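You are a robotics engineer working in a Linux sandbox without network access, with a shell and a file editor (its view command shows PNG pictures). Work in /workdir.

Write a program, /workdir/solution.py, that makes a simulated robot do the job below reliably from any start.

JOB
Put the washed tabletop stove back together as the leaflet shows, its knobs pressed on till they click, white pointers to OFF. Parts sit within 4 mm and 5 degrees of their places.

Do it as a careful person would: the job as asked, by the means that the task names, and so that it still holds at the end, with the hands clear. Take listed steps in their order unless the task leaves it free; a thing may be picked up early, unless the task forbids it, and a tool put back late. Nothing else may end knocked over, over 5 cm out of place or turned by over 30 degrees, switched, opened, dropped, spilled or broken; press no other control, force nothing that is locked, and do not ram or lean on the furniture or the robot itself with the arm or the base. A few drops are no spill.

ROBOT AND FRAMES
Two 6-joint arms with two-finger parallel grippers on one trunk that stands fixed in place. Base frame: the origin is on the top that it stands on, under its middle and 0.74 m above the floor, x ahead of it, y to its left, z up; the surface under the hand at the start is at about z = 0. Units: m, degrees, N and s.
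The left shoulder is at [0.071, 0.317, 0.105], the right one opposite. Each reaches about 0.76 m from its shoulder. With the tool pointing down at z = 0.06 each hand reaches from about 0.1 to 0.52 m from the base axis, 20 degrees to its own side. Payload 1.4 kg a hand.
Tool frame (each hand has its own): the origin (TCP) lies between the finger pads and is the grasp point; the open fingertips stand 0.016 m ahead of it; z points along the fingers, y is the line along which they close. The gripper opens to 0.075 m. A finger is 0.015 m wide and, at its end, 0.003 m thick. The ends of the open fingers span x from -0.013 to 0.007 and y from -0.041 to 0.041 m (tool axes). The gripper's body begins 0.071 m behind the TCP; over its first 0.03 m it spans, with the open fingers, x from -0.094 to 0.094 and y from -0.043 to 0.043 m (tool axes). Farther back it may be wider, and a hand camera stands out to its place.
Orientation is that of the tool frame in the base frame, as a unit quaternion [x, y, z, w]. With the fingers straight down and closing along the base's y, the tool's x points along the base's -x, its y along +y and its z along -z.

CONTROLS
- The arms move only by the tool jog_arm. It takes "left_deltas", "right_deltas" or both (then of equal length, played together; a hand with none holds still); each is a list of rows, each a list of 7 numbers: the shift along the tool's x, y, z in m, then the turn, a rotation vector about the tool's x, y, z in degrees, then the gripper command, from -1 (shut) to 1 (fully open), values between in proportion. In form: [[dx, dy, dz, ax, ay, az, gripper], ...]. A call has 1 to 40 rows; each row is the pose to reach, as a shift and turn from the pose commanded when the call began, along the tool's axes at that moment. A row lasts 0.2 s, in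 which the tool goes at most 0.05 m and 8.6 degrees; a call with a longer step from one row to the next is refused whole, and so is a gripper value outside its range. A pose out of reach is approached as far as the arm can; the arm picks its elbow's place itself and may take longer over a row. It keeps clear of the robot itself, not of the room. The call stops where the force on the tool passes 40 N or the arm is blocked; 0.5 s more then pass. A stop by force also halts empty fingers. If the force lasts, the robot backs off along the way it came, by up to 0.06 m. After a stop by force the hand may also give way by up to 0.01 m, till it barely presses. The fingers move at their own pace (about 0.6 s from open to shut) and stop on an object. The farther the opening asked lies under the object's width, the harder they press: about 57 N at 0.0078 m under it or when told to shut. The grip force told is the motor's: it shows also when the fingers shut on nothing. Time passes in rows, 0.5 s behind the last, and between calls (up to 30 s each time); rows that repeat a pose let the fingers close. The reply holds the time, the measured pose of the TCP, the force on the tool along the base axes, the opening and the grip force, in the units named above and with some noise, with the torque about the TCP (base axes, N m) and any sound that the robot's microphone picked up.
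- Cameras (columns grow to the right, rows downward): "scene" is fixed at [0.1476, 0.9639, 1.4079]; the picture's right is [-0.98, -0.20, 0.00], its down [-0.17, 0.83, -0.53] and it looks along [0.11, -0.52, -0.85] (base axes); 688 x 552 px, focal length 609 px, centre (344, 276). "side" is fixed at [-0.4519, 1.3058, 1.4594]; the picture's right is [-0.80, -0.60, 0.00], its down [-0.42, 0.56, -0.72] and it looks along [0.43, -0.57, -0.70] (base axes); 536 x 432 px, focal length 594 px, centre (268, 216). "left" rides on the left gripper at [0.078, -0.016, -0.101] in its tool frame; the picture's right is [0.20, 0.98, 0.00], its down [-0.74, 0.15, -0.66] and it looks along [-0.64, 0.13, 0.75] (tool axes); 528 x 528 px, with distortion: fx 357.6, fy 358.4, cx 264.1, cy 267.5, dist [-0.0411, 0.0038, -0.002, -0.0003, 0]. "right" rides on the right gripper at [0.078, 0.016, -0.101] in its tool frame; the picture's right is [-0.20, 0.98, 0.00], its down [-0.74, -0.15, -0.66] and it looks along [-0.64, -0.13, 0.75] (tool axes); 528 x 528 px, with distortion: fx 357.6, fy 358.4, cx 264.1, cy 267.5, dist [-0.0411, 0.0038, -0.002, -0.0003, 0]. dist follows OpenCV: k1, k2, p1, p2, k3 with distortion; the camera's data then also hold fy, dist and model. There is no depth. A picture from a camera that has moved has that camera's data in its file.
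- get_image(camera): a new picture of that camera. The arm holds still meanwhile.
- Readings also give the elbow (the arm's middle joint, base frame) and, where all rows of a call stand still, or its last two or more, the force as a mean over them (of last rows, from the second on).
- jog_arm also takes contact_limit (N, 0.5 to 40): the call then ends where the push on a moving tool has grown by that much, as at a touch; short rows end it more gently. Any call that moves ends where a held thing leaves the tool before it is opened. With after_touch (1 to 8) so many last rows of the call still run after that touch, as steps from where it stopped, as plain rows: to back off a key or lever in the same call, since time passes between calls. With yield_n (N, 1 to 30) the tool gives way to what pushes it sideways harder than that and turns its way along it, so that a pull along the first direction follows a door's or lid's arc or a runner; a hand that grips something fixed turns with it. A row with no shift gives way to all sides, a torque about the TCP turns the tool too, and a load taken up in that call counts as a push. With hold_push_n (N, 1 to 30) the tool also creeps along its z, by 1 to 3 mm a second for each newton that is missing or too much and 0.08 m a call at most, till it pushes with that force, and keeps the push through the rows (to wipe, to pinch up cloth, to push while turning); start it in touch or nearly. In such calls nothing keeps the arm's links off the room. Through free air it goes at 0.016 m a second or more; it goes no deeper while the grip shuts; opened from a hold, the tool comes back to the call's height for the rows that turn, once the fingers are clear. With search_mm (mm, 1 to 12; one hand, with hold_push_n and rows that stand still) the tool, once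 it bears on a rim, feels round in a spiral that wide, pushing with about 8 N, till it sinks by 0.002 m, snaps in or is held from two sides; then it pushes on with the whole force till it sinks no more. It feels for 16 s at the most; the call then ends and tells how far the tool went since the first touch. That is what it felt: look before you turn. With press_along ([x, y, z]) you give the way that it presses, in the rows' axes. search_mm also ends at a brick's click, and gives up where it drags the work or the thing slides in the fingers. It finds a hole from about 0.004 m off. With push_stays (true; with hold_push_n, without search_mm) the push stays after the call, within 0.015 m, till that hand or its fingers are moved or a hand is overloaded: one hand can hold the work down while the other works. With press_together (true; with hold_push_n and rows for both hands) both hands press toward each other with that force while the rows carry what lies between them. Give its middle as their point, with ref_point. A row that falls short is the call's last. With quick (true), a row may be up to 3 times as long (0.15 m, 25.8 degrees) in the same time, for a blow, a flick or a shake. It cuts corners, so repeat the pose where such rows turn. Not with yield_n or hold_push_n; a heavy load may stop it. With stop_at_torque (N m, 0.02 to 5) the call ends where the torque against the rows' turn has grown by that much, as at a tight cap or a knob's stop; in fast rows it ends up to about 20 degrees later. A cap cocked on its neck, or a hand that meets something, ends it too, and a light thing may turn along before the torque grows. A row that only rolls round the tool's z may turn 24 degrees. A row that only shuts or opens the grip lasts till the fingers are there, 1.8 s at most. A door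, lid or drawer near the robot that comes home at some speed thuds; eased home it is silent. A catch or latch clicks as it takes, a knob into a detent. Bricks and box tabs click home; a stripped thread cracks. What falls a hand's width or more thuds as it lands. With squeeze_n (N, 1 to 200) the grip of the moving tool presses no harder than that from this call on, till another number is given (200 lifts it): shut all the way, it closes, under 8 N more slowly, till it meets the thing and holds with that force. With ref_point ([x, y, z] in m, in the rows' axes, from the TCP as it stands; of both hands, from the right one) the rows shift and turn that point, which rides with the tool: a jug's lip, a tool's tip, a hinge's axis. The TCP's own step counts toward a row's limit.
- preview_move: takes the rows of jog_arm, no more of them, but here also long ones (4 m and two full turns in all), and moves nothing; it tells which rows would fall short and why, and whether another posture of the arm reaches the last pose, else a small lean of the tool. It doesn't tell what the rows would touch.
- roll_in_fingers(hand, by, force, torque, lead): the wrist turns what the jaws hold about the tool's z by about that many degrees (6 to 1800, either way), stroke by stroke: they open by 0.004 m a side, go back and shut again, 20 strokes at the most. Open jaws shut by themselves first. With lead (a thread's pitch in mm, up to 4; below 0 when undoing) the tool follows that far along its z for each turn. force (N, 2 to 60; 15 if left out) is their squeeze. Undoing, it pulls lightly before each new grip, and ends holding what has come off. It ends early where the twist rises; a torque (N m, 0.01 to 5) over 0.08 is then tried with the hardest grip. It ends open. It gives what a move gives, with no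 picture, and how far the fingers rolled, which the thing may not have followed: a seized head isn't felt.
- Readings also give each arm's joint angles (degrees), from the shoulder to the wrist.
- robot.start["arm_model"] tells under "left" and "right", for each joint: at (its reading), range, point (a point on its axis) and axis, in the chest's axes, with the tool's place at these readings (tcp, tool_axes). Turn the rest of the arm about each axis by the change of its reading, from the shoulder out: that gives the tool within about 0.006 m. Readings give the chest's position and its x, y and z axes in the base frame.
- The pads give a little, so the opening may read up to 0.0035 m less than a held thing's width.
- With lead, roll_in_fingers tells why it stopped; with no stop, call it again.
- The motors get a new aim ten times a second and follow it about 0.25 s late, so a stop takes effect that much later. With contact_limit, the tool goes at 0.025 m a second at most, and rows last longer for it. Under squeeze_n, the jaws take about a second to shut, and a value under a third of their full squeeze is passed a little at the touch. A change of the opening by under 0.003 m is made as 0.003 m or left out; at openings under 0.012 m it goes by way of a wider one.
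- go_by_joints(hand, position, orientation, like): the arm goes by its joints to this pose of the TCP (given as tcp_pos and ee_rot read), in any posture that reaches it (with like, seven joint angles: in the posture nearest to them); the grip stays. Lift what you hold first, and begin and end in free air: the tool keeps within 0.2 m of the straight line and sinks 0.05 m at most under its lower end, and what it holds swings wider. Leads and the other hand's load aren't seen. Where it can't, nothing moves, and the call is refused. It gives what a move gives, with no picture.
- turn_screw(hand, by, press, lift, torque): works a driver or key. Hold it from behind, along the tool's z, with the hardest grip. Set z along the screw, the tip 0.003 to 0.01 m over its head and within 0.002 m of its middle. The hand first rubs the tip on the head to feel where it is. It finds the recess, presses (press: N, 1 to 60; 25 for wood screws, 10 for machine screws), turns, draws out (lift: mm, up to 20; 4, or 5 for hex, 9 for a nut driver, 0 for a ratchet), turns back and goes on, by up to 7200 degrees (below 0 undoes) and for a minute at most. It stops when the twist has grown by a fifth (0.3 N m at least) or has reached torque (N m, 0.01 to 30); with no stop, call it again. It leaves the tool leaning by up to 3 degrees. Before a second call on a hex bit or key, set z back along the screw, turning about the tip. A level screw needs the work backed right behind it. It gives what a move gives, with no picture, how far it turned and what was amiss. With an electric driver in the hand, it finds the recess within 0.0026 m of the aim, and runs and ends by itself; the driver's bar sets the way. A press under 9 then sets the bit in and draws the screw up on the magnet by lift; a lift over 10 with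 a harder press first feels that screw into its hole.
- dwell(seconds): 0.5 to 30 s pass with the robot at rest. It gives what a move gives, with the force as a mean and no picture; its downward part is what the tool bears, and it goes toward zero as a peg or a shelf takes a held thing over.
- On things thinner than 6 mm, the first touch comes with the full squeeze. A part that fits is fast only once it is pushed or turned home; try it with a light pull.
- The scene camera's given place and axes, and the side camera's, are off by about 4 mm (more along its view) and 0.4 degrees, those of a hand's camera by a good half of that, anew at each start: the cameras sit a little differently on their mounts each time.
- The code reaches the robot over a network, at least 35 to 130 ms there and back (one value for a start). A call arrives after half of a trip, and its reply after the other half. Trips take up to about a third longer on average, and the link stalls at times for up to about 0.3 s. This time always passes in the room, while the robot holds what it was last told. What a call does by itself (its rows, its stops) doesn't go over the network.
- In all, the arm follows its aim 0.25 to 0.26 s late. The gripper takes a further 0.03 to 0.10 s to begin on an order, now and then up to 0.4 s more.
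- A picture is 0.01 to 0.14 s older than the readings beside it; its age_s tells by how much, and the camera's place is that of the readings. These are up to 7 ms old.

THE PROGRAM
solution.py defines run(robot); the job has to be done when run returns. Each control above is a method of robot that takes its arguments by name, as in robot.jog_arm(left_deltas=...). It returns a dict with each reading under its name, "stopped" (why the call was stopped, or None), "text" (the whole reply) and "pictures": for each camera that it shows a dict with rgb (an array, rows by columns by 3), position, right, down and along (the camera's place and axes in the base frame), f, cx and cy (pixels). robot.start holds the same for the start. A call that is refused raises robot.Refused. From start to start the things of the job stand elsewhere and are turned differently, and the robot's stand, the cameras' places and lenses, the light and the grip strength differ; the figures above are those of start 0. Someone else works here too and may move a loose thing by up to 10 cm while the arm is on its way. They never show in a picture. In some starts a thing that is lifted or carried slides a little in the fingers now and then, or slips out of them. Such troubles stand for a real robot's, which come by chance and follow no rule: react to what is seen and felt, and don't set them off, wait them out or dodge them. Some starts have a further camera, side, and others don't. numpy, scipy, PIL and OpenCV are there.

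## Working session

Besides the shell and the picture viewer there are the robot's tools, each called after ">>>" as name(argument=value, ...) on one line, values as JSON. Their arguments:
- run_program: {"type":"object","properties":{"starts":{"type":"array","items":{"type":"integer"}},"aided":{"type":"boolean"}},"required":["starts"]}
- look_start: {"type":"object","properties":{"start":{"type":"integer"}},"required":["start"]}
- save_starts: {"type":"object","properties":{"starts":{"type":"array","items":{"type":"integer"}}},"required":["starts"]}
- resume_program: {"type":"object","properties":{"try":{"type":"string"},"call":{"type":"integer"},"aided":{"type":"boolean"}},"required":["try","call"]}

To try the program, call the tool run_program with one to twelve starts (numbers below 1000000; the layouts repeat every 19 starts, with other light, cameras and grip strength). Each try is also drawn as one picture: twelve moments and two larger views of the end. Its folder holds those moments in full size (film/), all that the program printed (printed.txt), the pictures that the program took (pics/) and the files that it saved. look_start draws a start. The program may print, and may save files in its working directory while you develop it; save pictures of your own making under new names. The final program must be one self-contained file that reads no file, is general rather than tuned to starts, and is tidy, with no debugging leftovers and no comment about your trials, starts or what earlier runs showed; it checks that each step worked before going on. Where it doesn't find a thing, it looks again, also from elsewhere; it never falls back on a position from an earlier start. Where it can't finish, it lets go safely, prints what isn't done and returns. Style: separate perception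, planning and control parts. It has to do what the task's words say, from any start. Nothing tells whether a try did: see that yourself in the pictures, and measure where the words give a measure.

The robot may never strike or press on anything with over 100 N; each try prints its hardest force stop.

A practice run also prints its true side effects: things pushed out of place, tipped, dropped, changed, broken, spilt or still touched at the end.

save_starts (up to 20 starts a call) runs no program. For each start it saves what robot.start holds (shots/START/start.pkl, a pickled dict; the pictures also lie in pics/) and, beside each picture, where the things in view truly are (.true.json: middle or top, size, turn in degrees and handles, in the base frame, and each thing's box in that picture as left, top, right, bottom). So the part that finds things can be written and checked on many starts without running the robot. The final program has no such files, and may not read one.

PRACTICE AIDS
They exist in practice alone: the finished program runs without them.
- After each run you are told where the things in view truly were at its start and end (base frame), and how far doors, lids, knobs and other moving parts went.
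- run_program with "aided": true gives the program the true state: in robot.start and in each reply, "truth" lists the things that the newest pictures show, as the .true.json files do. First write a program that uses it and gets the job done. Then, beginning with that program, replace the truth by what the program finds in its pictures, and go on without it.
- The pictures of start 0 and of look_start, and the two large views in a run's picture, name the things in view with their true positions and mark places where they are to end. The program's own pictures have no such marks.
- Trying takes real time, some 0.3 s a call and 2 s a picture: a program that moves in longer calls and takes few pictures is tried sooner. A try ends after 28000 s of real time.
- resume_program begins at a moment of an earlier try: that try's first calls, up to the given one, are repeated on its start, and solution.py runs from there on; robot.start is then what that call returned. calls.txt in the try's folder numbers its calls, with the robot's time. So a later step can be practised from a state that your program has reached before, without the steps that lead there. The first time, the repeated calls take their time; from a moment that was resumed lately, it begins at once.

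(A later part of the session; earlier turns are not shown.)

```bash
cd /workdir; cat src/h_task.py src/i_job.py
```

```text
# ======================================================================
# Task
# ======================================================================
class Workshop:
    """The robot together with what it knows of the table: moving about, and looking."""
    DRIFT = 0.0012      # how far a calibrated camera may be from where it is believed to be

    def __init__(self, robot):
        self.robot = robot
        self.arms = {name: Arm(robot, name) for name in SIDE}
        self.samples = robot.start["pictures"]
        self.mounts = {name: inv(read_pose(robot.start, name)) @ camera_pose(self.samples[name]) for name in SIDE}
        self.calibration = self.uncalibrated(self.samples["scene"])
        self.leaflet = NEAREST_LEAFLET
        self.things = []
        self.parked = set()
        self.swept = {name: np.zeros((0, 6)) for name in SIDE}     # postures from which the table has been viewed
        self.handled = set()                                       # kinds that a hand has held
        self.hinted = []                                           # patches that have had a close look
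        self.tried = []

    def uncalibrated(self, picture):
        """A calibration that knows only roughly where a fixed camera's picture has the stove."""
        arms = np.vstack([arm_points(arm.side, arm.q) for arm in self.arms.values()])
        return Calibration(self.mounts, guess_stove(View(picture, Lens(picture), camera_pose(picture)), arms))

    @property
    def stove(self):
        return self.calibration.stove

    @property
    def floor(self):
        """The height that hands keep above, for the sake of parts that haven't been found."""
        return 0.095 if self.lacking([GUARD]) else 0.06

    def model(self, arm):
        return self.calibration.arms[arm.name]

    def tool(self, arm):
        return self.model(arm).tool(arm.q)

    def other(self, arm):
        return self.arms["left" if arm.name == "right" else "right"]

    def lens(self, arm):
        return Lens(self.samples[arm.name], self.model(arm).mount, arm.width)

    def bodies(self, without=None):
        return fixtures(self.stove, self.leaflet) + fittings(self.stove) + self.covers(without)

    def covers(self, without=None):
        return [(thing.kind.shape, thing.frame) for thing in self.things if thing is not without]

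    def screens(self):
        """The bodies that may hide parts on the table."""
        return [(CASING, self.stove)] + [(thing.kind.shape, thing.frame) for thing in self.things
                                         if thing.kind is GUARD or self.on_stove(thing.middle)]

    def space(self, arm, without=None, alone=False):
        """The room that an arm has; if it is to be alone, with the other arm taken as parked."""
        other = self.other(arm)
        q = parking(self.space(other)) if alone and other.name not in self.parked else other.q
        return Space(self.model(arm), self.bodies(without), arm_points(other.side, q), self.floor, self.tried)

    def nearest_arm(self, point):
        return min(self.arms.values(), key=lambda arm: norm(point - arm_base(arm.side)))

    def on_stove(self, point):
        return (abs(apply(inv(self.stove), point))[:2] < [PLATE_DEPTH / 2 + 0.005, PLATE_WIDTH / 2 + 0.005]).all()

    def beneath(self, frame):
        """Where a part would lie if it fell straight down."""
        return upright(frame, PLATE_HEIGHT if self.on_stove(frame[:3, 3]) else TABLE_LEVEL)

    # ------------------------------------------------------------------ moving
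    def park(self, arm):
        if arm.name not in self.parked:
            self.drive(arm, parking(self.space(arm)))
            self.parked.add(arm.name)

    def park_both(self):
        for arm in sorted(self.arms.values(), key=lambda arm: abs(self.tool(arm)[1, 3])):
            self.park(arm)

    def move(self, arm, goal, load=None, without=None):
        """Take an arm through free air to a posture, the other arm out of its way first."""
        self.park(self.other(arm))
        self.drive(arm, goal, load, without)

    def drive(self, arm, goal, load=None, without=None):
        self.parked.discard(arm.name)
        if not arm.aim_known:
            arm.rezero()
        path = self.space(arm, without).route(arm.q, goal, arm.width, load)
        if path is None:
            raise Setback("no way was found for the %s arm" % arm.name)
        arm.travel(path, 1.0 if load is None else 0.6)

    def postures(self, arm, tools):
        path, room = self.model(arm).joints(tools)
        if room.min() < -DEG:
            raise Setback("a move is out of the %s arm's reach" % arm.name)
        return path

    def line(self, arm, tool, heights):
        """Postures with the tool at these heights above a pose."""
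        return self.postures(arm, pose(pos=np.outer(heights, UP)) @ tool)

    def lift(self, arm, height):
        """Raise the hand straight up by a height, or as far as the arm can."""
        path, room = self.model(arm).joints(pose(pos=np.outer(np.linspace(0, height, 8)[1:], UP)) @ self.tool(arm))
        gap = own_gap(arm.side, np.vstack([arm.q, path]), arm.width)
        path = path[np.minimum.accumulate((room > -DEG) & (gap[1:] > min(gap[0], 0) - 0.002))]
        if len(path):
            arm.follow(np.vstack([arm.q, path]))

    # ------------------------------------------------------------------ looking
    def picture(self, arm, doubt=None, fewest=np.inf):
        """A view from the hand's camera.

        With a doubt, its pose is set right by the stove in it; if that shows at least the fewest
        words, the calibration learns from it.
        """
        picture = self.robot.get_image(camera=arm.name)["pictures"][arm.name]
        read_camera = camera_pose(picture)
        view = View(picture, self.lens(arm), self.model(arm).camera(arm.q, read_camera))
        if doubt:
            if arm.width > FULL_OPENING - 0.0005:
                self.calibration.add_fingertips(arm.name, view)
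            seen, information, words = sight_stove(view, self.stove, doubt, self.covers())
            stove_in_camera = inv(view.frame) @ seen
            if words >= fewest:
                self.calibration.add(arm.name, arm.q, read_camera, stove_in_camera, information)
            view.frame = self.stove @ inv(stove_in_camera)
        return view

    def calibrate(self, arm, count=8):
        """Look at the stove's lettering from postures as unlike each other as can be.

        Returns the views that show it, their poses taken from the stove.
        """
        used, views = [], []
        while len(views) < count and len(used) < 2 * count:
            model, words = self.model(arm), apply(self.stove, [place for _, place in LETTERING])
            targets = apply(self.stove, [[STEM_X + 0.02, k * BURNER_PITCH / 2, 0] for k in range(-2, 3)])
            q = np.vstack([viewpoints(model, target, [0.2, 0.25, 0.3]) for target in targets])
            seen = coverage(model, self.lens(arm), q, words, 25, 0.4).sum(1)
            weights = [1, 1, 1, 1, 1, 0.4]
            novelty = np.min([norm((q - old) * weights) for old in used], 0) if used else 0.2 * seen
            posture = first_clear(self.space(arm, alone=True), q,
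                                  np.where(seen >= 5, -novelty - 0.03 * seen, np.inf), arm.width)
            if posture is None:
                break
            used.append(posture)
            self.move(arm, posture)
            doubt = 0.02 if len(views) < 2 else 0.008 if len(views) < 5 else 0.005
            view = self.picture(arm, doubt, 5 if len(views) < 2 else 4)
            if len(self.calibration.sightings[arm.name]) > len(views):
                view.frame = inv(self.stove) @ view.frame
                views.append(view)
        if len(views) < 3:
            raise Setback("the %s hand's camera doesn't find the stove" % arm.name)
        return views

    def calibrate_both(self):
        """Calibrate the arms, and find the leaflet in the same views."""
        for _ in range(2):
            self.park_both()
            views = [view for arm in self.arms.values() for view in self.calibrate(arm)]
            if not misreading(views):
                self.leaflet = find_leaflet(views)
                print("   leaflet", show(self.leaflet))
                return
            print("   misread")
            self.calibration = Calibration(self.mounts, self.stove @ shift(y=misreading(views)))
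        raise Setback("the stove's burners can't be told apart")

    def look_at(self, arm, target, distance=0.18, earlier=(), alone=True):
        """A steep view of a point from about a distance, and from elsewhere than the earlier views.

        If the arm isn't to be alone, the other one stays where it is.
        """
        model = self.model(arm)
        aimed, others = viewpoints(model, target, [0.18, 0.21, 0.24, 0.28, 0.33]), overviews(model)
        q = np.vstack([aimed, others[coverage(model, self.lens(arm), others, target[None], 40, 0.6)[:, 0]]])
        eyes = (model.tool(q) @ model.mount)[:, :3, 3]
        costs = (4 * abs(norm(target - eyes) - distance) + abs(np.arccos(unit(eyes - target)[:, 2]) - 0.45)
                 + 0.2 * abs(q[:, 5]) + (np.arange(len(q)) >= len(aimed))
                 + sum(np.clip(1 - norm(eyes - view.eye) / 0.1, 0, 1) for view in earlier))
        posture = first_clear(self.space(arm, alone=alone), q, costs, FULL_OPENING, 0.015)
        if posture is None:
            raise Setback("the %s arm can't get a look at a place" % arm.name)
        arm.open_wide()
        (self.move if alone else self.drive)(arm, posture)
        return self.picture(arm, self.DRIFT if target[2] > PLATE_HEIGHT and self.on_stove(target) else None, 4)

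    def look_twice(self, arm, target, distance, alone=True):
        """Two views of a point, from different sides."""
        first = self.look_at(arm, target, distance, alone=alone)
        return [first, self.look_at(arm, target, distance, [first], alone)]

    def table_points(self, arm):
        """Places beside the stove that the arm can reach."""
        x, y = (grid.ravel() for grid in np.meshgrid(np.arange(-0.27, 0.31, 0.03), np.arange(0.25, 0.68, 0.03)))
        points = np.c_[x + self.stove[0, 3], y * arm.side + self.stove[1, 3], 0 * x + BOARD_HEIGHT]
        reach = norm((points - arm_base(arm.side))[:, :2])
        return points[(reach > 0.07) & (reach < 0.69)]

    def sweep(self, arm, most):
        """Views over the table on an arm's side, of those places first that have been shown least."""
        q = overviews(self.model(arm))
        shown = coverage(self.model(arm), self.lens(arm), np.vstack([q, self.swept[arm.name]]),
                         self.table_points(arm), 35, 0.45, self.screens())
        shown, worth = shown[:len(q)], 0.15 ** shown[len(q):].sum(0)
        for _ in range(most):
            gain = shown @ worth
            posture = first_clear(self.space(arm, alone=True), q, np.where(gain > 0, -gain, np.inf), arm.width)
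            if posture is None:
                return
            chosen = norm(q - posture).argmin()
            worth[shown[chosen]] *= 0.15
            shown[chosen] = False
            self.swept[arm.name] = np.vstack([self.swept[arm.name], posture])
            self.move(arm, posture)
            yield self.picture(arm)

    # ------------------------------------------------------------------ keeping track of the parts
    def lacking(self, kinds):
        return [kind for kind in kinds if sum(thing.kind is kind for thing in self.things) < len(kind.seats)]

    def has_room(self, thing):
        """Whether a part could really be there, clear of stove, leaflet, walls and robot."""
        least = 0.4 * min(thing.kind.radius, 0.02)
        return all(shape.distance(apply(inv(frame), [thing.middle]))[0] > (0 if shape is CASING else least)
                   for shape, frame in fixtures(self.stove, self.leaflet))

    def is_gone(self, view, thing):
        covers, ray = self.bodies(thing), thing.middle - view.eye
        if norm(ray) > 0.33 or -unit(ray)[2] < 0.6 or share_in_view(view, thing.kind, thing.frame, covers) < 0.85:
            return False
        again = track(view, thing.kind, thing.frame, [0.005] * 3 + [0.05] * 3, covers, 8)
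        return again.score < 0.5 or not has_hue(view, thing.kind, again.frame)

    def take_stock(self, view):
        """Bring the list of the parts that lie beside the stove up to date with a view."""
        found = [thing for thing in find_parts(view, TABLE_LEVEL, self.screens()) if self.has_room(thing)]
        for old in list(self.things):
            lying = old.kind is not GUARD and not self.on_stove(old.middle)
            if lying and not any(overlap(old, new) for new in found) and self.is_gone(view, old):
                self.things.remove(old)
        for new in found:
            rivals = [old for old in self.things if old.seat is None and overlap(old, new)]
            if all(old.doubtful or merit(new) > merit(old) - 0.08 for old in rivals):
                self.things = [old for old in self.things if old not in rivals] + [new]

    def spot(self, view, kind, last=None):
        """Look in a view for an unlisted part of a kind, lying anyhow; last is where it may have fallen."""
        others = [thing for thing in self.things if not thing.doubtful]
        covers = fixtures(self.stove, self.leaflet) + fittings(self.stove)
        covers += [(other.kind.shape, other.frame) for other in others]
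        starts = [] if last is None else [last]
        for level in [TABLE_LEVEL] + [PLATE_HEIGHT + 0.008] * (kind in self.handled):
            places = np.vstack([seeds(view, kind.family, level, covers[:2]), rim_seeds(view, kind, level)])
            starts += [shift(*place) for place in places if self.on_stove(place) == (level > PLATE_HEIGHT)
                       and (last is None or norm(place - last[:3, 3]) < 0.14)]
        fits = [fit_fallen(view, kind, start, covers) for start in starts]
        fits = [thing for thing in fits if well_seen(view, thing, covers) and self.has_room(thing)
                and not any(mistakable(view, thing, other) for other in others)]
        if fits:
            self.things.append(max(fits, key=lambda thing: thing.score))

    def survey(self, kinds, views_per_arm, closely=False):
        """Look over the table on both sides until parts of all the kinds are known; returns the views."""
        views = {name: [] for name in SIDE}
        for arm in sorted(self.arms.values(), key=lambda arm: arm.name in self.parked):
            for view in self.sweep(arm, views_per_arm) if self.lacking(kinds) else ():
                self.take_stock(view)
                views[arm.name].append(view)
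                for kind in self.lacking(kinds) if closely else ():
                    self.spot(view, kind)
                if not self.lacking(kinds):
                    break
            if views[arm.name] and GUARD in self.lacking(kinds):
                guard = find_guard(views[arm.name], BOARD_HEIGHT)
< truncated lines 287-565 >
...():
                    self.rise(thing.kind)
                    thing.frame = way()
                    return
        thing.frame = self.shop.beneath(self.shop.tool(arm) @ load.hold)
        self.let_go(thing.kind, load.width)

    def touch_down(self, load):
        """Lower the load where it is until it meets something, and let go."""
        shop, arm = self.shop, self.arm
        frame = shop.tool(arm) @ load.hold
        drop = apply(frame, outline(load.thing.kind))[:, 2].min() - shop.beneath(frame)[2, 3]
        arm.run(shop.line(arm, shop.tool(arm), np.linspace(0, -drop, 12)), contact_limit=10)
        frame = shop.tool(arm) @ load.hold
        self.let_go(load.thing.kind, load.width)
        return frame


class GuardHandler(Handler):
    """Handles the wind guard. It is too long for the holding hand's camera, so the other hand watches."""

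    def see_under(self, view, thing):
        line = [swings(end, 0.012, 0) for end in (GUARD.radius, -GUARD.radius)]
        return sight_guard([view], TRIM, thing.frame, 2 * line, self.shop.bodies(thing))

    def pick(self, thing, plan):
        load = super().pick(thing, plan)
        self.arm.burden = apply(load.hold, UP * GUARD.height / 2)
        return load

    def let_go(self, kind, width):
        self.arm.burden = None
        super().let_go(kind, width)

    def see_hold(self, load):
        self.feel_hold(load)
        load.thing.frame = self.shop.tool(self.arm) @ load.hold

    def ways_out(self, load, stops):
        return [functools.partial(self.touch_down, load)]

    def insert(self, load, seat):
        for attempt in range(12):
            with going_on():
                load.hold = load.hold @ inv(self.carry(load, alike(GUARD, seat))) @ seat
                self.thread(load, seat, 0.21 + 0.03 * (attempt % 3))
                self.let_go(GUARD, load.width)
                return seat
            self.feel_hold(load)
            self.rise(GUARD)
        raise Setback("the wind guard doesn't go home")

    def thread(self, load, seat, distance):
        """Work the guard into its clips, the end at the other hand first; that hand watches from a distance."""
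        arm, marks = self.arm, self.watch(load, seat, distance)
        leads = np.array([arm.command - arm.q] * 2)
        arm.stroke(arm.q, self.postures(load, seat, [np.r_[marks[:3], 44, 46]])[0], leads[0])
        self.brush(load, seat, FIRST_END, leads)
        marks = self.watch(load, seat, distance)
        if abs(marks[0]) > 3.5 or marks[3] > 22:
            raise Setback("the guard's first end missed its clip")
        self.brush(load, seat, SECOND_END, leads)
        marks = self.watch(load, seat, distance)
        if abs(marks[:2]).max() > 5 or marks[3:].max() > 14:
            raise Setback("the guard's second end missed its clip")

    def brush(self, load, seat, plan, leads):
        """Zigzag one end down onto its clip, and brush to and fro with a light push until it drops into the slot.

        The leads, one for each side, are corrected by what each stroke misses.
        """
        arm, centre, k, before = self.arm, np.array(plan.start, float), 3 + plan.end, self.arm.q
        for side in [0, 1] * 16:
            aim = centre + np.multiply(plan.swing, 1 - 2 * side)
            q = self.postures(load, seat, [aim])[0]
            arm.stroke(before, q, leads[side])
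            before, marks = q, guard_marks(seat, -arm.side, self.shop.tool(arm) @ load.hold)
            print("   brush", aim, marks, arm.reply[arm.name + "_wrist_torque"])
            if marks[k] < 17:
                break
            reached = np.where(plan.free if marks[k] > 29 else [1, 1, 0, 0, 0], marks, aim)
            leads[side] += 0.6 * (q - self.postures(load, seat, [reached])[0])
            centre[k] = max(centre[k] - 1.5, marks[k] - 5)
        else:
            raise Setback("the guard doesn't drop into its clip")
        for q in self.postures(load, seat, plan.home):
            arm.stroke(before, q, leads.mean(0))

    def postures(self, load, seat, marks):
        """Postures that take the guard through marks; it leans a little if the arm can't reach the clips otherwise."""
        frames = guard_poses(seat, -self.arm.side, np.vstack([MARKS_SPAN, marks]))
        for lean in np.array([0, -1.5, -3, -4.5]) * DEG:
            path, room = self.shop.model(self.arm).joints(frames @ pose(rot_y(lean)) @ inv(load.hold))
            if room[:2].min() > 0 and np.isfinite(path).all():
                return path[2:]
        raise Setback("the clips are out of the %s arm's reach" % self.arm.name)

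    def watch(self, load, seat, distance):
        """Measure with both hands' cameras how the guard is held; returns its marks."""
        shop, arm, thing, first = self.shop, self.arm, load.thing, -self.arm.side
        self.see_hold(load)
        views = shop.look_twice(shop.other(arm), apply(shop.stove, CLIP_VIEW * [1, first, 1]), distance, alone=False)
        views.append(shop.picture(arm, shop.DRIFT))
        seen = guard_in_hand(views, thing.frame, inv(load.hold)[1, 3], first * GUARD.radius, shop.bodies(thing))
        print("   both", round(seen.score, 2), show(inv(thing.frame) @ seen.frame), guard_marks(seat, first, seen.frame))
        if seen.score < 0.42:
            raise Setback("the wind guard can't be made out in the hand")
        thing.frame, load.hold = seen.frame, inv(shop.tool(arm)) @ seen.frame
        return guard_marks(seat, first, seen.frame)


class Assembly:
    """Puts the parts on the stove, step by step as the leaflet shows."""
    ROUNDS = 5      # times that the work is taken up, with a look over the stove after each
    PATIENCE = 5    # transfers that may be begun for one seat in a round
    AWKWARD = 14    # a part whose transfer costs more is first pushed to a better place

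    def __init__(self, robot):
        self.shop = Workshop(robot)
        self.spots, self.holders = [], []
        self.misses = collections.Counter()     # how often a part of a kind didn't rest on its seat

    def prepare(self):
        """Find the stove and calibrate the arms on it, then look for the leaflet and the parts."""
        shop = self.shop
        for camera in 2 * [name for name in shop.samples if name not in SIDE]:
            with going_on():
                shop.calibrate_both()
                break
            with going_on():
                shop.park_both()
            shop.calibration = shop.uncalibrated(shop.robot.get_image(camera=camera)["pictures"][camera])
        else:
            raise Setback("the stove wasn't found")
        with going_on():
            shop.survey(KINDS, 8)
        self.spots = board_spots(shop.things)
        self.holders = [dataclasses.replace(thing) for thing in self.loose(GUARD)]

    def build(self, steps=STEPS):
        for _ in range(self.ROUNDS):
            with going_on():
                for kinds in steps:
                    for kind, seat in self.far_to_near(kinds):
                        self.fill(kind, seat)
            with going_on():
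                self.inspect()
            if not self.open_seats(sum(steps, [])):
                return

    def inspect(self):
        """Look over the parts that aren't hidden; one that isn't on its seat counts as loose again."""
        print("   inspect")
        seated, views = [thing for thing in self.shop.things if thing.seat is not None], []
        for thing in sorted(seated, key=lambda thing: thing.middle[1]):
            burner = [other for other in seated if norm(other.middle - thing.middle) < 0.04]
            hidden = thing.kind in [BOWL] + RINGS and any(0.004 < (other.frame - thing.frame)[2, 3] for other in burner)
            if not hidden and not self.shop.rests(thing, views, self.slack(thing.kind, 3)):
                thing.seat, thing.doubtful = None, True

    def finish(self):
        """Take the hands clear, and tell what is left undone."""
        for _ in range(2):
            with going_on():
                self.shop.park_both()
        missing = [kind.name for kind, _ in self.open_seats(KINDS)]
        print("Not put on: %s." % ", ".join(missing) if missing else "The stove is back together.")

    def slack(self, kind, checks=0):
        """How far off its seat a part may seem to be.

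        Only the supports have enough play to miss their places, so they are held to less. That eases with
        each miss and each check passed, in case it is the camera that errs.
        """
        return min(0.0028 + 0.0003 * (self.misses[kind] + checks), 0.0045) if kind is SUPPORT else 0.0045

    def open_seats(self, kinds):
        taken = [(thing.kind, thing.seat) for thing in self.shop.things]
        return [(kind, k) for kind in kinds for k in range(len(kind.seats)) if (kind, k) not in taken]

    def loose(self, kind):
        return [thing for thing in self.shop.things if thing.kind is kind and thing.seat is None]

    def far_to_near(self, kinds):
        """The open seats, farthest from where the parts lie first, so that the nearer ones can serve as stops."""
        supply = np.mean([thing.middle for kind in kinds for thing in self.loose(kind)] or [np.zeros(3)], 0)
        return sorted(self.open_seats(kinds), key=lambda seat: -norm(
            (self.shop.stove @ seat[0].seats[seat[1]])[:3, 3] - supply))

    def stops(self, thing, seat):
        """Where a part may be set down on its way, and whether it goes over a guide there."""
        shop, kind = self.shop, thing.kind
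        if kind is GUARD:
            return []
        if kind.is_wide:
            places = [shop.stove @ kind.seats[k] for _, k in self.open_seats([kind]) if k != seat]
        else:
            places = [shop.stove @ pose(rot_z(yaw * DEG), (-0.066, y * BURNER_PITCH, 0))
                      for y in (-0.5, 0.5) for yaw in range(0, 360, 45 if kind is KNOB else 360)]
        others = [other for other in shop.things if other.seat is None and other is not thing]
        stops = [(place, kind.is_wide) for place in places
                 if not any(overlap(other, Thing(kind, place)) for other in others)]
        spots = free_spots(self.spots, kind, others + self.holders + [thing])
        return stops + [(place, False) for place in spots]

    def plan(self, thing, seat, arms=tuple(SIDE)):
        spaces = {name: self.shop.space(arm, thing, alone=True) for name, arm in self.shop.arms.items()}
        return plan_transfer(spaces, thing, self.shop.stove @ thing.kind.seats[seat], self.stops(thing, seat), arms)

    def fill(self, kind, seat):
        """Get a part onto a seat, looking again and starting over after each setback."""
        for _ in range(self.PATIENCE):
            things = self.candidates(kind)
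            with going_on():
                self.transfer(*self.choose(things, seat), seat)
            if (kind, seat) not in self.open_seats([kind]):
                return
        raise Setback("no %s could be put on" % kind.name)

    def candidates(self, kind):
        """The parts of a kind that may be moved next, looked for if need be; what lies on the stove goes first."""
        shop = self.shop
        for thing in self.loose(kind):
            if thing.doubtful and thing in shop.things:
                with going_on():
                    shop.locate(thing, shop.nearest_arm(thing.middle))
        if shop.lacking([kind]):
            with going_on():
                shop.search(kind)
        if not self.loose(kind):
            raise Setback("no %s can be found" % kind.name)
        return [thing for thing in self.loose(kind) if shop.on_stove(thing.middle)] or self.loose(kind)

    def choose(self, things, seat):
        """The part that is easiest to move, and the hand for it; what lies on other parts goes first."""
        shop = self.shop
        options = [(plan.cost - 200 * thing.middle[2], shop.arms[plan.arm], thing) if plan
                   else (np.inf, shop.nearest_arm(thing.middle), thing)
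                   for thing in things for plan in [self.plan(thing, seat)]]
        _, arm, thing = min(options, key=lambda option: option[0])
        return thing, (GuardHandler if thing.kind is GUARD else Handler)(shop, arm)

    def line_up(self, hand, thing, seat):
        """Hover over a part until a picture from there confirms the grip that is planned.

        A part that lies awkwardly is pushed to a better place instead; then there is no plan yet.
        """
        shop = self.shop
        for _ in range(4):
            plan = self.plan(thing, seat, [hand.arm.name])
            cost = plan.cost if plan else np.inf
            may_topple = thing.kind is GUARD or (thing.kind is KNOB and tilt_of(thing.frame) > 10 * DEG)
            if cost > self.AWKWARD and not may_topple and not shop.on_stove(thing.middle):
                push = plan_nudge(shop.space(hand.arm, thing, alone=True), thing, cost + 3)
                print("   nudge", cost, push and push[1] * 1e3)
                if push:
                    hand.nudge(thing, *push)
                    return None
            if plan is None:
                thing.doubtful = True
                raise Setback("the %s can't be gripped" % thing.kind.name)
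            shop.tried.append(plan.tool)
            if hand.hover_over(thing, plan) < 0.008:
                return plan
        raise Setback("the %s doesn't hold still in the pictures" % thing.kind.name)

    def transfer(self, thing, hand, seat):
        """Move a part one leg of its way to a seat."""
        shop, kind = self.shop, thing.kind
        if not shop.on_stove(thing.middle):
            thing = shop.locate(thing, hand.arm)
        if thing is None:
            raise Setback("the %s isn't where it was" % kind.name)
        plan = self.line_up(hand, thing, seat)
        if plan is None:
            return
        print(" >", kind.name, seat, plan.arm, "final" if plan.final else "stop", "cost %.1f" % plan.cost, "lean %.0f" % (np.arccos(min(1, -plan.tool[2, 2])) / DEG), "snug" * plan.snug)
        load = hand.pick(thing, plan)
        shop.tried.pop()
        try:
            hand.rise(kind)
            hand.see_hold(load)
            thing.frame = hand.put(load, plan.target, plan.guided)
        except Setback as setback:
            print("Setback:", setback)
            shop.tried.append(shop.tool(hand.arm))
            hand.unload(load, self.stops(thing, seat))
            return
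        hand.arm.open_wide()
        views = [] if kind is GUARD else [shop.picture(hand.arm)]
        if not shop.rests(thing, views, self.slack(kind) if plan.final else 0.008):
            self.misses[kind] += plan.final
            raise Setback("the %s doesn't rest as it should" % kind.name)
        thing.doubtful = False
        if plan.final:
            thing.frame, thing.seat = shop.stove @ kind.seats[seat], seat


def run(robot):
    job = Assembly(robot)
    with going_on():
        job.prepare()
        job.build()
    job.finish()
```

```bash
cd /workdir; sed -n 280,380p src/h_task.py; sed -n 1,200p src/i_job.py
```

```text
                views[arm.name].append(view)
                for kind in self.lacking(kinds) if closely else ():
                    self.spot(view, kind)
                if not self.lacking(kinds):
                    break
            if views[arm.name] and GUARD in self.lacking(kinds):
                guard = find_guard(views[arm.name], BOARD_HEIGHT)
                self.things += [] if guard is None else [Thing(GUARD, guard)]
        return sum(views.values(), [])

    def hints(self, views, kind):
        """Places within reach where views have a patch like a kind that nothing accounts for, the likeliest first."""
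        patches = [seeds(view, kind.family, TABLE_LEVEL, self.screens()) for view in views]
        places = np.vstack([np.zeros((0, 3)), *patches])
        table = np.vstack([self.table_points(arm) for arm in self.arms.values()])
        for place in places[np.argsort(-(norm(places[:, None] - places) < 0.015).sum(1))]:
            thing = Thing(kind, shift(*place))
            if (norm(table - place).min() < 0.03 and self.has_room(thing)
                    and not any(overlap(thing, other) for other in self.things + self.hinted)):
                self.hinted.append(thing)
                yield place

    def search(self, kind):
        """Look for a missing part: over the table, closely at hints, on the stove if it may have fallen there,
        and over the table again for any edge that fits."""
        views = self.survey([kind], 6)
        if kind is GUARD or not self.lacking([kind]):
            return
        burners = [apply(self.stove, [0, y * BURNER_PITCH, 0.01]) for y in BURNERS.values() if kind in self.handled]
        for place in itertools.chain(itertools.islice(self.hints(views, kind), 4), burners):
            with going_on():
                view = self.look_at(self.nearest_arm(place), place, 0.26 if self.on_stove(place) else 0.2)
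                self.take_stock(view)
                if self.lacking([kind]):
                    self.spot(view, kind)
            if not self.lacking([kind]):
                return
        self.survey([kind], 6, closely=True)

    def locate(self, thing, arm):
        """Look closely where a part is believed to be, and round there; returns it as found, or None."""
        if thing.kind is GUARD:
            return self.locate_guard(thing)
        thing.doubtful, views, found = True, [], []
        kin = [other for other in self.things if other.kind is thing.kind and other is not thing]
        for distance in (0.16 + 1.1 * thing.kind.radius, 0.3):
            views.append(self.look_at(arm, thing.middle, distance, views))
            for examine in (self.take_stock, functools.partial(self.spot, kind=thing.kind, last=thing.frame)):
                if not found:
                    examine(views[-1])
                    found = [new for new in self.things if new.kind is thing.kind and new is not thing
                             and not any(norm(new.middle - other.middle) < new.kind.radius for other in kin)]
            if found:
                break
        if thing in self.things:
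            self.things.remove(thing)
        return min(found, key=lambda new: norm(new.middle - thing.middle), default=None)

    def see_guard(self, thing, distance=0.21):
        """The guard as two views of either end show it."""
        ends = sorted(apply(thing.frame, [[0, y, 0.05] for y in (-0.195, 0.195)]),
                      key=lambda end: self.nearest_arm(end).name in self.parked)
        views = [view for end in ends for view in self.look_twice(self.nearest_arm(end), end, distance)]
        sight = guard_on_stove if self.on_stove(thing.middle) else standing_guard
        seen = sight(views, thing.frame, self.bodies(thing))
        print("   guard", round(seen.score, 2), show(inv(thing.frame) @ seen.frame))
        return seen

    def locate_guard(self, thing):
        seen = self.see_guard(thing)
        self.things.remove(thing)
        if seen.score < 0.35:
            return None
        self.things.append(seen)
        return seen

    def rests(self, thing, views, slack):
        """Whether a part rests at its pose. The given views are tried first, and new ones are added to them."""
        kind, bodies, tries = thing.kind, self.bodies(thing), []
        if kind is GUARD:
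            return self.guard_rests(thing, slack)
        waiting = [view for view in views if norm(view.eye - thing.middle) < 0.3 and view.shows(thing.middle, 0)]
        for _ in range(len(waiting) + 2):
            if not waiting:
                waiting = [self.look_at(self.nearest_arm(thing.middle), thing.middle, 0.16 + kind.radius, tries)]
                views += waiting
            tries.append(waiting.pop())
            seen = track(tries[-1], kind, thing.frame, [0.003] * 3 + [0.1] * 3, bodies, 8)
            print("   rests", round(seen.score, 2), show(inv(thing.frame) @ seen.frame))
            if rests_at(seen, thing.frame, slack):
                return True
        return False

    def guard_rests(self, thing, slack):
        """Whether the guard stands at its pose; if it doesn't, it is listed where it is seen."""
        for distance in (0.21, 0.27):
            seen = self.see_guard(thing, distance)
            if rests_at(seen, thing.frame, slack):
                return True
        thing.frame = seen.frame
        return False


@dataclasses.dataclass
class Load:
    """A part in a hand."""
    thing: Thing
    hold: np.ndarray        # its pose in the tool frame
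    width: float
    origin: np.ndarray      # where it was taken from


class Handler:
    """Picks parts up and sets them down with one arm, checking each move by sight and feel."""

    def __init__(self, shop, arm):
        self.shop, self.arm = shop, arm

    def rise(self, kind):
        self.shop.lift(self.arm, hover_height(kind))

    def let_go(self, kind, width):
        self.arm.grip(open_for(width))
        self.rise(kind)

    def hover_over(self, thing, plan):
        """Go over a part and fit the planned grip to a picture from there; returns how far that moved it."""
        shop, arm, kind = self.shop, self.arm, thing.kind
        hover = shop.postures(arm, shift(z=hover_height(kind, plan.snug)) @ plan.tool)
        if own_gap(arm.side, hover[None], FULL_OPENING) > 0.002:
            arm.open_wide()
        else:
            arm.grip(open_for(plan.width, plan.snug))
        shop.move(arm, hover)
        seen = self.see_under(shop.picture(arm), thing)
        print("   under", round(seen.score, 2), show(inv(thing.frame) @ seen.frame))
        if seen.score < 0.45:
            thing.doubtful = True
            raise Setback("the %s isn't under the hand" % kind.name)
        frame, moved = settled(seen, thing.frame), norm(seen.middle - thing.middle)
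        plan.tool, thing.frame = frame @ inv(thing.frame) @ plan.tool, frame
        return moved

    def see_under(self, view, thing):
        seen = track(view, thing.kind, thing.frame, [0.005] * 3 + [0.04] * 3, self.shop.bodies(thing), 12)
        seen.score -= 0.15 * (not has_hue(view, thing.kind, seen.frame))
        return seen

    def pick(self, thing, plan):
        shop, arm, kind = self.shop, self.arm, thing.kind
        tip = apply(inv(thing.frame) @ plan.tool, finger_points(plan.width, 1))[:, 2].min()
        heights, gate = descent(hover_height(kind, plan.snug), kind.height - tip + 0.005, 0)
        arm.grip(open_for(plan.width, plan.snug))
        rows = arm.rehearse(shop.line(arm, plan.tool, heights), gate, 0.0015)
        thing.doubtful = True
        shop.handled.add(kind)
        trouble = arm.run(np.vstack([rows, rows[-1]]))
        short = (inv(plan.tool) @ shop.tool(arm))[:3, 3]
        print("   reach", short * 1e3)
        if trouble or norm(short) > 0.006:
            self.rise(kind)
            raise Setback("the fingers didn't get down to the %s" % kind.name)
        arm.shut(plan.width)
        print("   width", arm.width)
        if not arm.holds(plan.width):
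            self.let_go(kind, plan.width)
            raise Setback("the fingers missed the %s" % kind.name)
        hold = centred(inv(shop.tool(arm)) @ thing.frame, plan.hold)
        return Load(thing, hold, plan.width, thing.frame)

    def nudge(self, thing, tool, way):
        """Push a part along the table with the shut fingers."""
        shop, arm, hover = self.shop, self.arm, hover_height(thing.kind)
        arm.grip(0)
        shop.tried.append(tool)
        shop.move(arm, shop.postures(arm, shift(z=hover) @ tool))
        heights, gate = descent(hover, thing.kind.height, 0)
        rows = arm.rehearse(shop.line(arm, tool, heights), gate, 0.003)
        thing.frame, thing.doubtful = shift(*0.7 * way) @ thing.frame, True
        with going_on():
            arm.must(arm.run(rows))
            arm.creep(shop.postures(arm, pose(pos=np.outer(np.linspace(0, 1, 8), way)) @ tool), 3)
            print("   nudged", (shop.tool(arm) - shift(*way) @ tool)[:3, 3] * 1e3)
        self.rise(thing.kind)

    def feel_hold(self, load):
        if not self.arm.holds(load.width):
            raise Setback("the %s has slipped" % load.thing.kind.name)

    def see_hold(self, load):
        """Take a picture, and measure in it how the part lies in the fingers."""
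        self.feel_hold(load)
        view, tool, thing = self.shop.picture(self.arm), self.shop.tool(self.arm), load.thing
        seen = track_held(view, thing.kind, tool, load.hold)
        print("   hold", round(seen.score, 2), show(inv(tool @ load.hold) @ seen.frame))
        if seen.score < 0.4:
            raise Setback("the %s can't be made out in the hand" % thing.kind.name)
        thing.frame, load.hold = seen.frame, inv(tool) @ seen.frame
        return view

    def carry(self, load, targets, costs=0.0):
        """Take the load over that one of the targets which suits the hand best, and return it."""
        shop, arm, kind = self.shop, self.arm, load.thing.kind
        floor = apply(targets[0], outline(kind))[:, 2].min() - 0.003
        costs = costs + tool_costs(shop.space(arm, load.thing, alone=True), targets @ inv(load.hold),
                                   open_for(load.width), hover_height(kind), floor, caution=0)
        if not np.isfinite(costs.min()):
            raise Setback("the %s can't be set down as it is held" % kind.name)
        target = targets[costs.argmin()]
        hover = shop.postures(arm, shift(z=hover_height(kind)) @ target @ inv(load.hold))
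        shop.move(arm, hover, apply(load.hold, outline(kind)), load.thing)
        return target

    def lower(self, load, target, lead):
        """Bring the load straight down until it rests."""
        heights, gate = descent(hover_height(load.thing.kind), lead + 0.005, -0.003)
        rows = self.arm.rehearse(self.shop.line(self.arm, target @ inv(load.hold), heights), gate, 0.0006)
        self.arm.must(self.arm.run(np.vstack([rows, rows[-1]])))

    def height_over(self, load, target):
        print("   down", show(inv(target) @ self.shop.tool(self.arm) @ load.hold))
        return (self.shop.tool(self.arm) @ load.hold - target)[2, 3]

    def put(self, load, place, guided):
        """Bring the load to a seat, over what guides it there, or to a free place; returns its pose at rest."""
        return self.insert(load, place) if guided else self.set_down(load, place)

    def set_down(self, load, place, look=True):
        target = self.carry(load, *tipped(load.thing.kind, place, load.hold))
        if look:
            self.see_hold(load)
        self.lower(load, target, 0.002)
        self.let_go(load.thing.kind, load.width)
        return upright(target, place[2, 3])

    def insert(self, load, seat):
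        """Bring the load home on a seat and let go; returns the seat as the hand's camera has it."""
        kind = load.thing.kind
        for attempt in range(4):
            for _ in range(2):
                target, hold = self.carry(load, alike(kind, seat)), load.hold
                view = self.see_hold(load)
                if norm(to_vector(inv(hold) @ load.hold)[3:]) < 5 * DEG:    # else it has turned in the fingers
                    break
            target = self.sighted(view, kind, target)
            if self.slip_on(load, target, attempt):
                self.let_go(kind, load.width)
                return target
            self.rise(kind)
        raise Setback("the %s doesn't go home" % kind.name)

    def sighted(self, view, kind, seat):
        """A seat's pose as a view has the stove, and what the part goes onto there."""
        shop = self.shop
        drifted = sight_stove(view, shop.stove, shop.DRIFT, shop.covers())[0] @ inv(shop.stove) @ seat
        seen = sight_seat(view, kind, drifted, shop.bodies()) if kind.guide else None
        print("   seat", (drifted - seat)[:3, 3] * 1e3, None if seen is None else (seen - seat)[:3, 3] * 1e3)
        return drifted if seen is None else seen

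    def slip_on(self, load, target, attempt):
        """Lower a round part over its guide, feeling for it if it catches; knobs are pressed till they click."""
        arm, kind = self.arm, load.thing.kind
        arm.clicked = False
        self.lower(load, target, kind.lead)
        down = -self.shop.tool(arm)[2, :3]
        if self.height_over(load, target) > kind.lead / 2:
            arm.feel_round(down, 0.003 + 0.001 * attempt)
        if self.height_over(load, target) > kind.lead / 2:
            return False
        for force in (22, 30) if kind is KNOB else ():
            if not arm.clicked:
                arm.press(down, force)
        return arm.clicked or kind is not KNOB

    def ways_out(self, load, stops):
        """How a load may be put down after a setback: at a stop, back where it was, or where it is."""
        return ([functools.partial(self.put, load, *stop) for stop in stops[:1]]
                + [functools.partial(self.set_down, load, load.origin, look) for look in (True, False)]
                + [functools.partial(self.touch_down, load)])

    def unload(self, load, stops):
        """Get the hand empty after a setback."""
        arm, thing = self.arm, load.thing
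        for way in self.ways_out(load, stops):
            if arm.holds(load.width, 0.02):
                with going_on():
                    self.rise(thing.kind)
                    thing.frame = way()
                    return
        thing.frame = self.shop.beneath(self.shop.tool(arm) @ load.hold)
        self.let_go(thing.kind, load.width)

    def touch_down(self, load):
        """Lower the load where it is until it meets something, and let go."""
        shop, arm = self.shop, self.arm
        frame = shop.tool(arm) @ load.hold
        drop = apply(frame, outline(load.thing.kind))[:, 2].min() - shop.beneath(frame)[2, 3]
        arm.run(shop.line(arm, shop.tool(arm), np.linspace(0, -drop, 12)), contact_limit=10)
        frame = shop.tool(arm) @ load.hold
        self.let_go(load.thing.kind, load.width)
        return frame
```

```bash
cd /workdir; cat src/f_grasps.py
```

```text
REGRIP_COST, SLANT_COST, SNUG_COST = 2.0, 2.5, 3.0
LEANS = np.array([-55, -50, -45, -40, -33, -24, -12, 0, 8, 16, 24, 30, 35, 40, 45, 52, 60, 68])
# How far, in degrees, the jaws may be askew to a part and still right it as they close.
SLANTS = {"bowl": 12, "ring": 9, "cover": 4, "support": 15, "guard": 0, "knob": 18}


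def pinch(place, heading, lean, tip, band):
    """The tool's pose with its fingertips at the height tip, and its pads round place within a band of heights."""
    rot = tool_rotation(heading * DEG, lean * DEG)
    pad = np.array([[x, 0, z] for z in np.linspace(0.016, -0.02, 37) for x in np.arange(
        FINGER_FRONT, np.interp(-z, -FINGER[:, 0], FINGER[:, 1]), -MM)])
    lift = tip * MM - (pad[pad[:, 2] > 0] @ rot[2]).min()
    heights = (pad @ rot[2] + lift) / MM
    touching = pad[(band[0] <= heights) & (heights <= band[1])]
    foremost = touching[touching[:, 2] > touching[:, 2].max() - 0.0135]
    return pose(rot, np.r_[np.array(place) * MM - rot[:2] @ foremost.mean(0), lift])


def part_gaps(kind, tools, ahead):
    """How near a shut hand at these poses comes to a part, leaving out what is farther ahead along the tool."""
    centres, radii = (np.concatenate(both) for both in zip(*(hand_spheres(side, 0.0) for side in SIDE.values())))
    counted = centres[:, 2] < ahead
    return (kind.shape.distance(apply(tools, centres[counted])) - radii[counted]).min(1)


@functools.lru_cache(None)
def grips(kind):
    """The ways to hold a part: tool poses in its frame, widths between the pads, and costs."""
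    across, prong = 2 * kind.radius / MM, 51 * np.sqrt(0.5)
    holds = {  # place, heading, height of the fingertips, band of heights that is gripped, width, cost
        "bowl": [((0, y), 0, 5.5, (5.5, 14), 2, 0) for y in (-51, 51)],
        "ring": [((0, 0), 0, tip, (tip, 17), across, cost) for tip, cost in ((4.5, 0), (8, 0.7))],
        "cover": [((0, 0), 0, 4.5, (6, 13.1), across, 0)],
        "support": [((prong, prong), heading, 28, (34, 44.5), 5.2, 0) for heading in (45, 225)],
        "guard": [((0, y), 90, tip, (67, 75), 8, cost + aside)
                  for y, aside in ((-75, 6), (-60, 2.5), (-30, 1), (0, 0), (30, 1))
                  for tip, cost in ((40, 0), (49, 0.3), (58, 1))],
        "knob": [((0, 0), heading, 12, (12, 25), 10.8, 0) for heading in (0, 180)]
                + [((0, 0), heading, 12, (12, 25), 29.2, 1.5) for heading in (90, 270)]
                + [((0, 0), heading, 3, (3, 8.9), across, 2) for heading in range(0, 360, 20)],
    }[kind.family]
    rows = [(pinch(place, heading, lean, tip, band), width * MM, cost)
            for place, heading, tip, band, width, cost in holds for lean in LEANS]
    tools, widths, costs = (np.array(column) for column in zip(*rows))
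    return tools, widths, np.where(part_gaps(kind, tools, -0.06) > 0.004, costs, np.inf)


def alike(kind, frame):
    """All poses in which a part is as good as in the given one."""
    return frame @ pose(rot_z(np.linspace(0, 2 * np.pi, kind.turns or 36, False)))


def open_for(width, snug=False):
    return min(width + (0.012 if snug else 0.022), FULL_OPENING)


def hover_height(kind, snug=False):
    """How far a part is lifted before it goes sideways; a support has to clear the whole burner."""
    return {"support": 0.06, "guard": 0.044}.get(kind.family, 0.04) - 0.01 * snug


def tool_costs(space, tools, opening, hover, floor, caution=1.0, spare=0.0):
    """How awkward each tool pose is to come down to from a height; inf if it can't be done.

    spare is the room that the joints should have left for moves round that pose.
    """
    (high, room_above), (low, room) = space.model.joints(shift(z=hover) @ tools), space.model.joints(tools)
    room = np.minimum(room, room_above)
    usable = room > 3 * DEG * caution
    costs = np.full(len(tools), np.inf)
    if usable.any():
        high, low = high[usable], low[usable]
        gap, lowest = space.distances(np.vstack([low, (low + high) / 2, high]), opening)
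        gap, lowest = gap.reshape(3, -1).min(0), lowest[:len(low)]
        lean = np.arccos(np.clip(-tools[usable, 2, 2], -1, 1))
        cost = ((lean / (28 * DEG)) ** 2 + np.clip(1.5 - (room[usable] - spare) / (7 * DEG), 0, None) ** 2
                + np.clip(1.5 - low[:, 2] / (30 * DEG), 0, None) * 2 + np.clip(2 - gap / 0.006, 0, None) ** 2
                + (low[:, 4] / (45 * DEG)) ** 2 + (low[:, 5] / (150 * DEG)) ** 2)
        if space.leeway:
            cost += np.clip(2.5 - own_gap(space.model.side, low, opening) / 0.004, 0, None) ** 2
        costs[usable] = np.where((gap > 0.002 * caution) & (lowest > floor + 0.001), cost, np.inf)
    for tried in space.tried:
        apart = norm((tools - tried)[:, :3, 3]) / 0.08 + norm((tools - tried)[:, :3, :3].reshape(-1, 9)) / 0.6
        costs += np.interp(apart, [0, 0.2, 2], [3.3, 1.8, 0])
    return costs


def slanted(holds, widths, slant):
    """Grips with the hand tipped sideways about its fingertips, and raised to keep the lower one clear."""
    closing, tips = holds[:, :3, 1], apply(holds, [[0, 0, 0.014]])[:, 0]
    turn = pose(Rotation.from_rotvec(np.cross(closing, UP) * slant).as_matrix())
    rise = np.clip((widths / 2 + 0.011) * abs(np.sin(slant)) - 0.0025, 0, None)
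    return pose(pos=tips + np.outer(rise, UP)) @ turn @ pose(pos=-tips) @ holds


def grip_costs(space, kind, frame, slant=0.0, snug=False):
    """For each of a part's grips: the cost of using it at a pose, the tool's pose, and the part's in the tool.

    slant is in units of what the part tolerates. A snug hand comes from lower, and less open.
    """
    holds, widths, _ = grips(kind)
    space = dataclasses.replace(space, leeway=0.006 * snug)
    turned = alike(kind, frame)
    tools = turned[:, None] @ slanted(holds, widths, slant * SLANTS[kind.family] * DEG)
    floor = max(apply(frame, outline(kind))[:, 2].min(), frame[2, 3] - 0.002)
    costs, spare = np.empty(tools.shape[:2]), 8 * DEG * (kind is GUARD)
    for width in np.unique(widths):
        some = tools[:, widths == width]
        costs[:, widths == width] = tool_costs(space, some.reshape(-1, 4, 4), open_for(width, snug),
                                               hover_height(kind, snug), floor, spare=spare).reshape(some.shape[:2])
    best = costs.argmin(0)
    return costs.min(0), tools[best, np.arange(len(holds))], inv(turned[best] @ holds) @ frame


def pick_options(space, kind, frame):
    """Sets of grips on a part, as costs, tool poses, holds and snugness; the riskier ones only if they may pay."""
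    options, least = [], np.inf
    for slant, snug in ((0, False), (1, False), (0, True), (0.5, True), (1, True), (1.7, False), (2.4, False)):
        extra = SLANT_COST * slant ** 1.5 + SNUG_COST * snug
        if not options or (least > extra + 1 and kind is not GUARD):
            for way in {-slant, slant}:
                costs, tools, holds = grip_costs(space, kind, frame, way, snug)
                options.append((costs + grips(kind)[2] + extra, tools, holds, snug))
                least = min(least, options[-1][0].min())
    return options


def tipping_cost(degrees):
    """The price of setting a part down on one edge, from where it rocks flat."""
    return np.where(abs(degrees) <= 30, (degrees / 15) ** 2, np.inf)


def tipped(kind, place, hold):
    """Poses in which a held part may be let go at a free place, level or on one edge, and their costs."""
    closing = unit(hold[1, :3] * [1, 1, 0])
    angles = np.array([0] if kind is GUARD else [0, -10, 10, -20, 20, -30, 30])
    vectors = np.vstack([np.outer(angles, closing), np.outer(angles[1:5], np.cross(closing, UP))])
    turns = pose(Rotation.from_rotvec(vectors * DEG).as_matrix())
    turns[:, 2, 3] = -apply(turns, outline(kind))[..., 2].min(1)
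    spins = np.arange(0, 360, {KNOB: 360, GUARD: 180}.get(kind, 10)) * DEG
    poses = place @ pose(rot_z(spins))[:, None] @ turns
    return poses.reshape(-1, 4, 4), np.tile(tipping_cost(norm(vectors)), len(poses))


@dataclasses.dataclass
class Transfer:
    """One arm takes a part with a grip and sets it down: on a seat, or where it can be gripped anew."""
    cost: float
    arm: str
    tool: np.ndarray
    hold: np.ndarray        # the part's pose in the tool frame once the pads have lined it up
    width: float
    snug: bool
    target: np.ndarray
    guided: bool            # whether the part goes over a guide there
    final: bool


def plan_transfer(spaces, thing, seat, stops, arms=tuple(SIDE)):
    """The first leg of the easiest way to bring a part to a seat, with one stop if that helps.

    Each stop is a pose, and whether the part has to go over a guide there.
    """
    kind = thing.kind
    _, widths, own = grips(kind)
    picks = [(name, *option) for name in arms for option in pick_options(spaces[name], kind, thing.frame)]
    cocking = (kind is KNOB) * np.resize(LEANS / 10, len(widths)) ** 2     # a leaning hand turns as it presses
    finals = {name: 1.5 * grip_costs(space, kind, seat)[0] + cocking for name, space in spaces.items()}

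    def leg(places, extra, target, guided, final):
        for name, costs, tools, holds, snug in picks:
            costs = costs + places[name]
            k = costs.argmin()
            yield Transfer(costs[k] + extra, name, tools[k], holds[k], widths[k], snug, target, guided, final)

    best = min(leg(finals, 0, seat, True, True), key=lambda plan: plan.cost)
    least = min(pick[1].min() for pick in picks) + min(costs.min() for costs in finals.values())
    for stop, guided in stops if best.cost > least + REGRIP_COST else ():
        there = {name: grip_costs(space, kind, stop)[0] for name, space in spaces.items()}
        onward = REGRIP_COST + min((there[name] + own + finals[name]).min() for name in spaces)
        if not guided:
            there = {name: (costs.reshape(-1, 1, len(LEANS)) + tipping_cost(LEANS[:, None] - LEANS)).min(2).ravel()
                     for name, costs in there.items()}
        best = min(best, *leg({name: 0.6 * costs for name, costs in there.items()}, onward, stop, guided, False),
                   key=lambda plan: plan.cost)
    return best if np.isfinite(best.cost) else None


NUDGE = 0.055


@functools.lru_cache(None)
def pokes(kind):
    """Poses from which the shut fingers push a part along x: from behind it, or from within if it is hollow."""
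    heading, lean, roll = (grid.ravel() * DEG for grid in np.meshgrid(
        np.arange(0, 360, 30), np.arange(-30, 51, 10), [-20, 0, 20]))
    rot, bore = tool_rotation(heading, lean) @ rot_x(roll), kind.shape.tubes[:, 0].max()
    tools = np.vstack([pose(rot, [x, 0, min(kind.height - 0.003, 0.013)] - 0.012 * rot[..., 2])
                       for x in [-kind.radius - 0.012] + [bore - 0.012] * int(bore > 0)])
    return tools[part_gaps(kind, tools, 0.02) > 0.002]


def plan_nudge(space, thing, limit):
    """A push that takes a part to where it is easy to grip, as the tool's pose and its way.

    None if there is none that costs less than the limit.
    """
    kind, hover, floor = thing.kind, hover_height(thing.kind), thing.frame[2, 3]
    best = limit, None
    for turn in rot_z(np.arange(0, 360, 15) * DEG):
        way, tools = NUDGE * turn[:, 0], pose(turn, np.r_[thing.middle[:2], floor]) @ pokes(kind)
        frames = pose(pos=np.outer([0.2, 0.4, 0.6, 0.8], way)) @ thing.frame
        if space.gaps(apply(frames, outline(kind)), 0).min() < 0.002:
            continue
        afterwards = min((grip_costs(space, kind, frames[-1], slant)[0] + grips(kind)[2]).min()
                         + SLANT_COST * abs(slant) for slant in (-1, 0, 1))
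        if afterwards < best[0]:
            costs = (afterwards + 2 * tool_costs(space, tools, 0, hover, floor)
                     + tool_costs(space, shift(*way) @ tools, 0, hover, floor))
            best = min(best, (costs.min(), (tools[costs.argmin()], way)), key=lambda option: option[0])
    return best[1]


def board_spots(things):
    """Places that are known to be on a board: where parts lie flat on it, and halfway between those."""
    flat = [thing.frame[:3, 3] for thing in things if thing.kind is not GUARD
            and tilt_of(thing.frame) < 3 * DEG and abs(thing.frame[2, 3] - BOARD_HEIGHT) < 0.005]
    return [(a + b) / 2 for k, a in enumerate(flat) for b in flat[k:] if norm(a - b) < 0.4]


def free_spots(spots, kind, things):
    """For each arm, the two handiest of the spots where a part would lie clear of the things."""
    def is_free(spot):
        return all(thing.kind.shape.distance(apply(inv(thing.frame), [spot + 0.005 * UP]))[0]
                   > kind.radius + (0.035 if thing.kind is GUARD else 0.012)
                   and (thing.kind is GUARD or norm(spot - thing.middle) > thing.kind.radius) for thing in things)

    free = list(filter(is_free, spots))
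    return [shift(*spot) for side in SIDE.values()
            for spot in sorted(free, key=lambda spot: abs(norm((spot - arm_base(side))[:2]) - 0.36))[:2]]


def descent(start, gate, end):
    """Heights for the rows of a straight way down, and the number of the row at the gate."""
    gate = min(gate, start - 0.012)
    above = np.linspace(start, gate, 8)
    return np.r_[above, np.linspace(gate, end, int((gate - end) / 0.003) + 2)[1:]], len(above) - 1


# Marks give the guard's pose over its seat, in mm: each end across its slot, the shift towards the first end,
# and each end's height.
MARKS_SPAN = np.array([[3.3, 3.3, -6, 40, 46], [3.3, 3.3, 4, 0, 0]])


@dataclasses.dataclass
class Brushing:
    """How one end of the guard is worked into its clip, in marks."""
    end: int            # 0 for the first end, 1 for the second
    start: list
    swing: list         # to either side
    free: list          # the marks in which nothing holds the guard before that end touches
    home: list          # where it goes once it has dropped in


FIRST_END = Brushing(0, [0, 0, -6, 41, 42], [3.3, 3.3, 0, 0, 0], [1, 1, 1, 1, 1], [[0, 0, -5, 8, 38]])
SECOND_END = Brushing(1, [0, 0, 4.5, 10, 38], [0, 3.3, 0, 0, 0], [1, 1, 0, 1, 1], [[0, 0, 3, 4, 7], [0, 0, 1, -3, -3]])


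def guard_poses(seat, first, marks):
    """Poses of the guard over its seat; first is the side (1 or -1) of the end that goes ahead."""
    across_first, across_second, along, height_first, height_second = marks.T * MM
    slope = first / (2 * GUARD.radius)
    turn = rot_z(slope * (across_second - across_first)) @ rot_x(slope * (height_first - height_second))
    place = np.c_[(across_first + across_second) / 2, first * along, (height_first + height_second) / 2]
    return seat @ pose(turn, place)


def guard_marks(seat, first, frame):
    """The marks of a pose of the guard."""
    across, along, height = apply(inv(seat) @ frame, np.outer([first, -first], [0, GUARD.radius, 0])).T / MM
    return np.r_[across, first * along.mean(), height]


def centred(hold, planned):
    """A part's pose in the tool frame once the pads have lined it up as planned along their closing axis."""
    turn = Rotation.align_vectors([[0, 1, 0]], [hold[:3, :3] @ planned[1, :3]])[0].as_matrix()
    tips = shift(z=0.012)
    hold = tips @ pose(turn) @ inv(tips) @ hold
    return shift(y=planned[1, 3] - hold[1, 3]) @ hold


def settled(seen, before):
    """A newly seen pose, level if it is nearly so, and not spun about the axis of a round part."""
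    frame = seen.frame
    if tilt_of(frame) < 3 * DEG and seen.kind is not GUARD:
        middle = shift(z=seen.kind.height / 2)
        frame = pose(rot_z(yaw_of(frame)), (frame @ middle)[:3, 3]) @ inv(middle)
    return frame if seen.kind.turns else frame @ pose(rot_z(yaw_of(inv(frame) @ before)))
```

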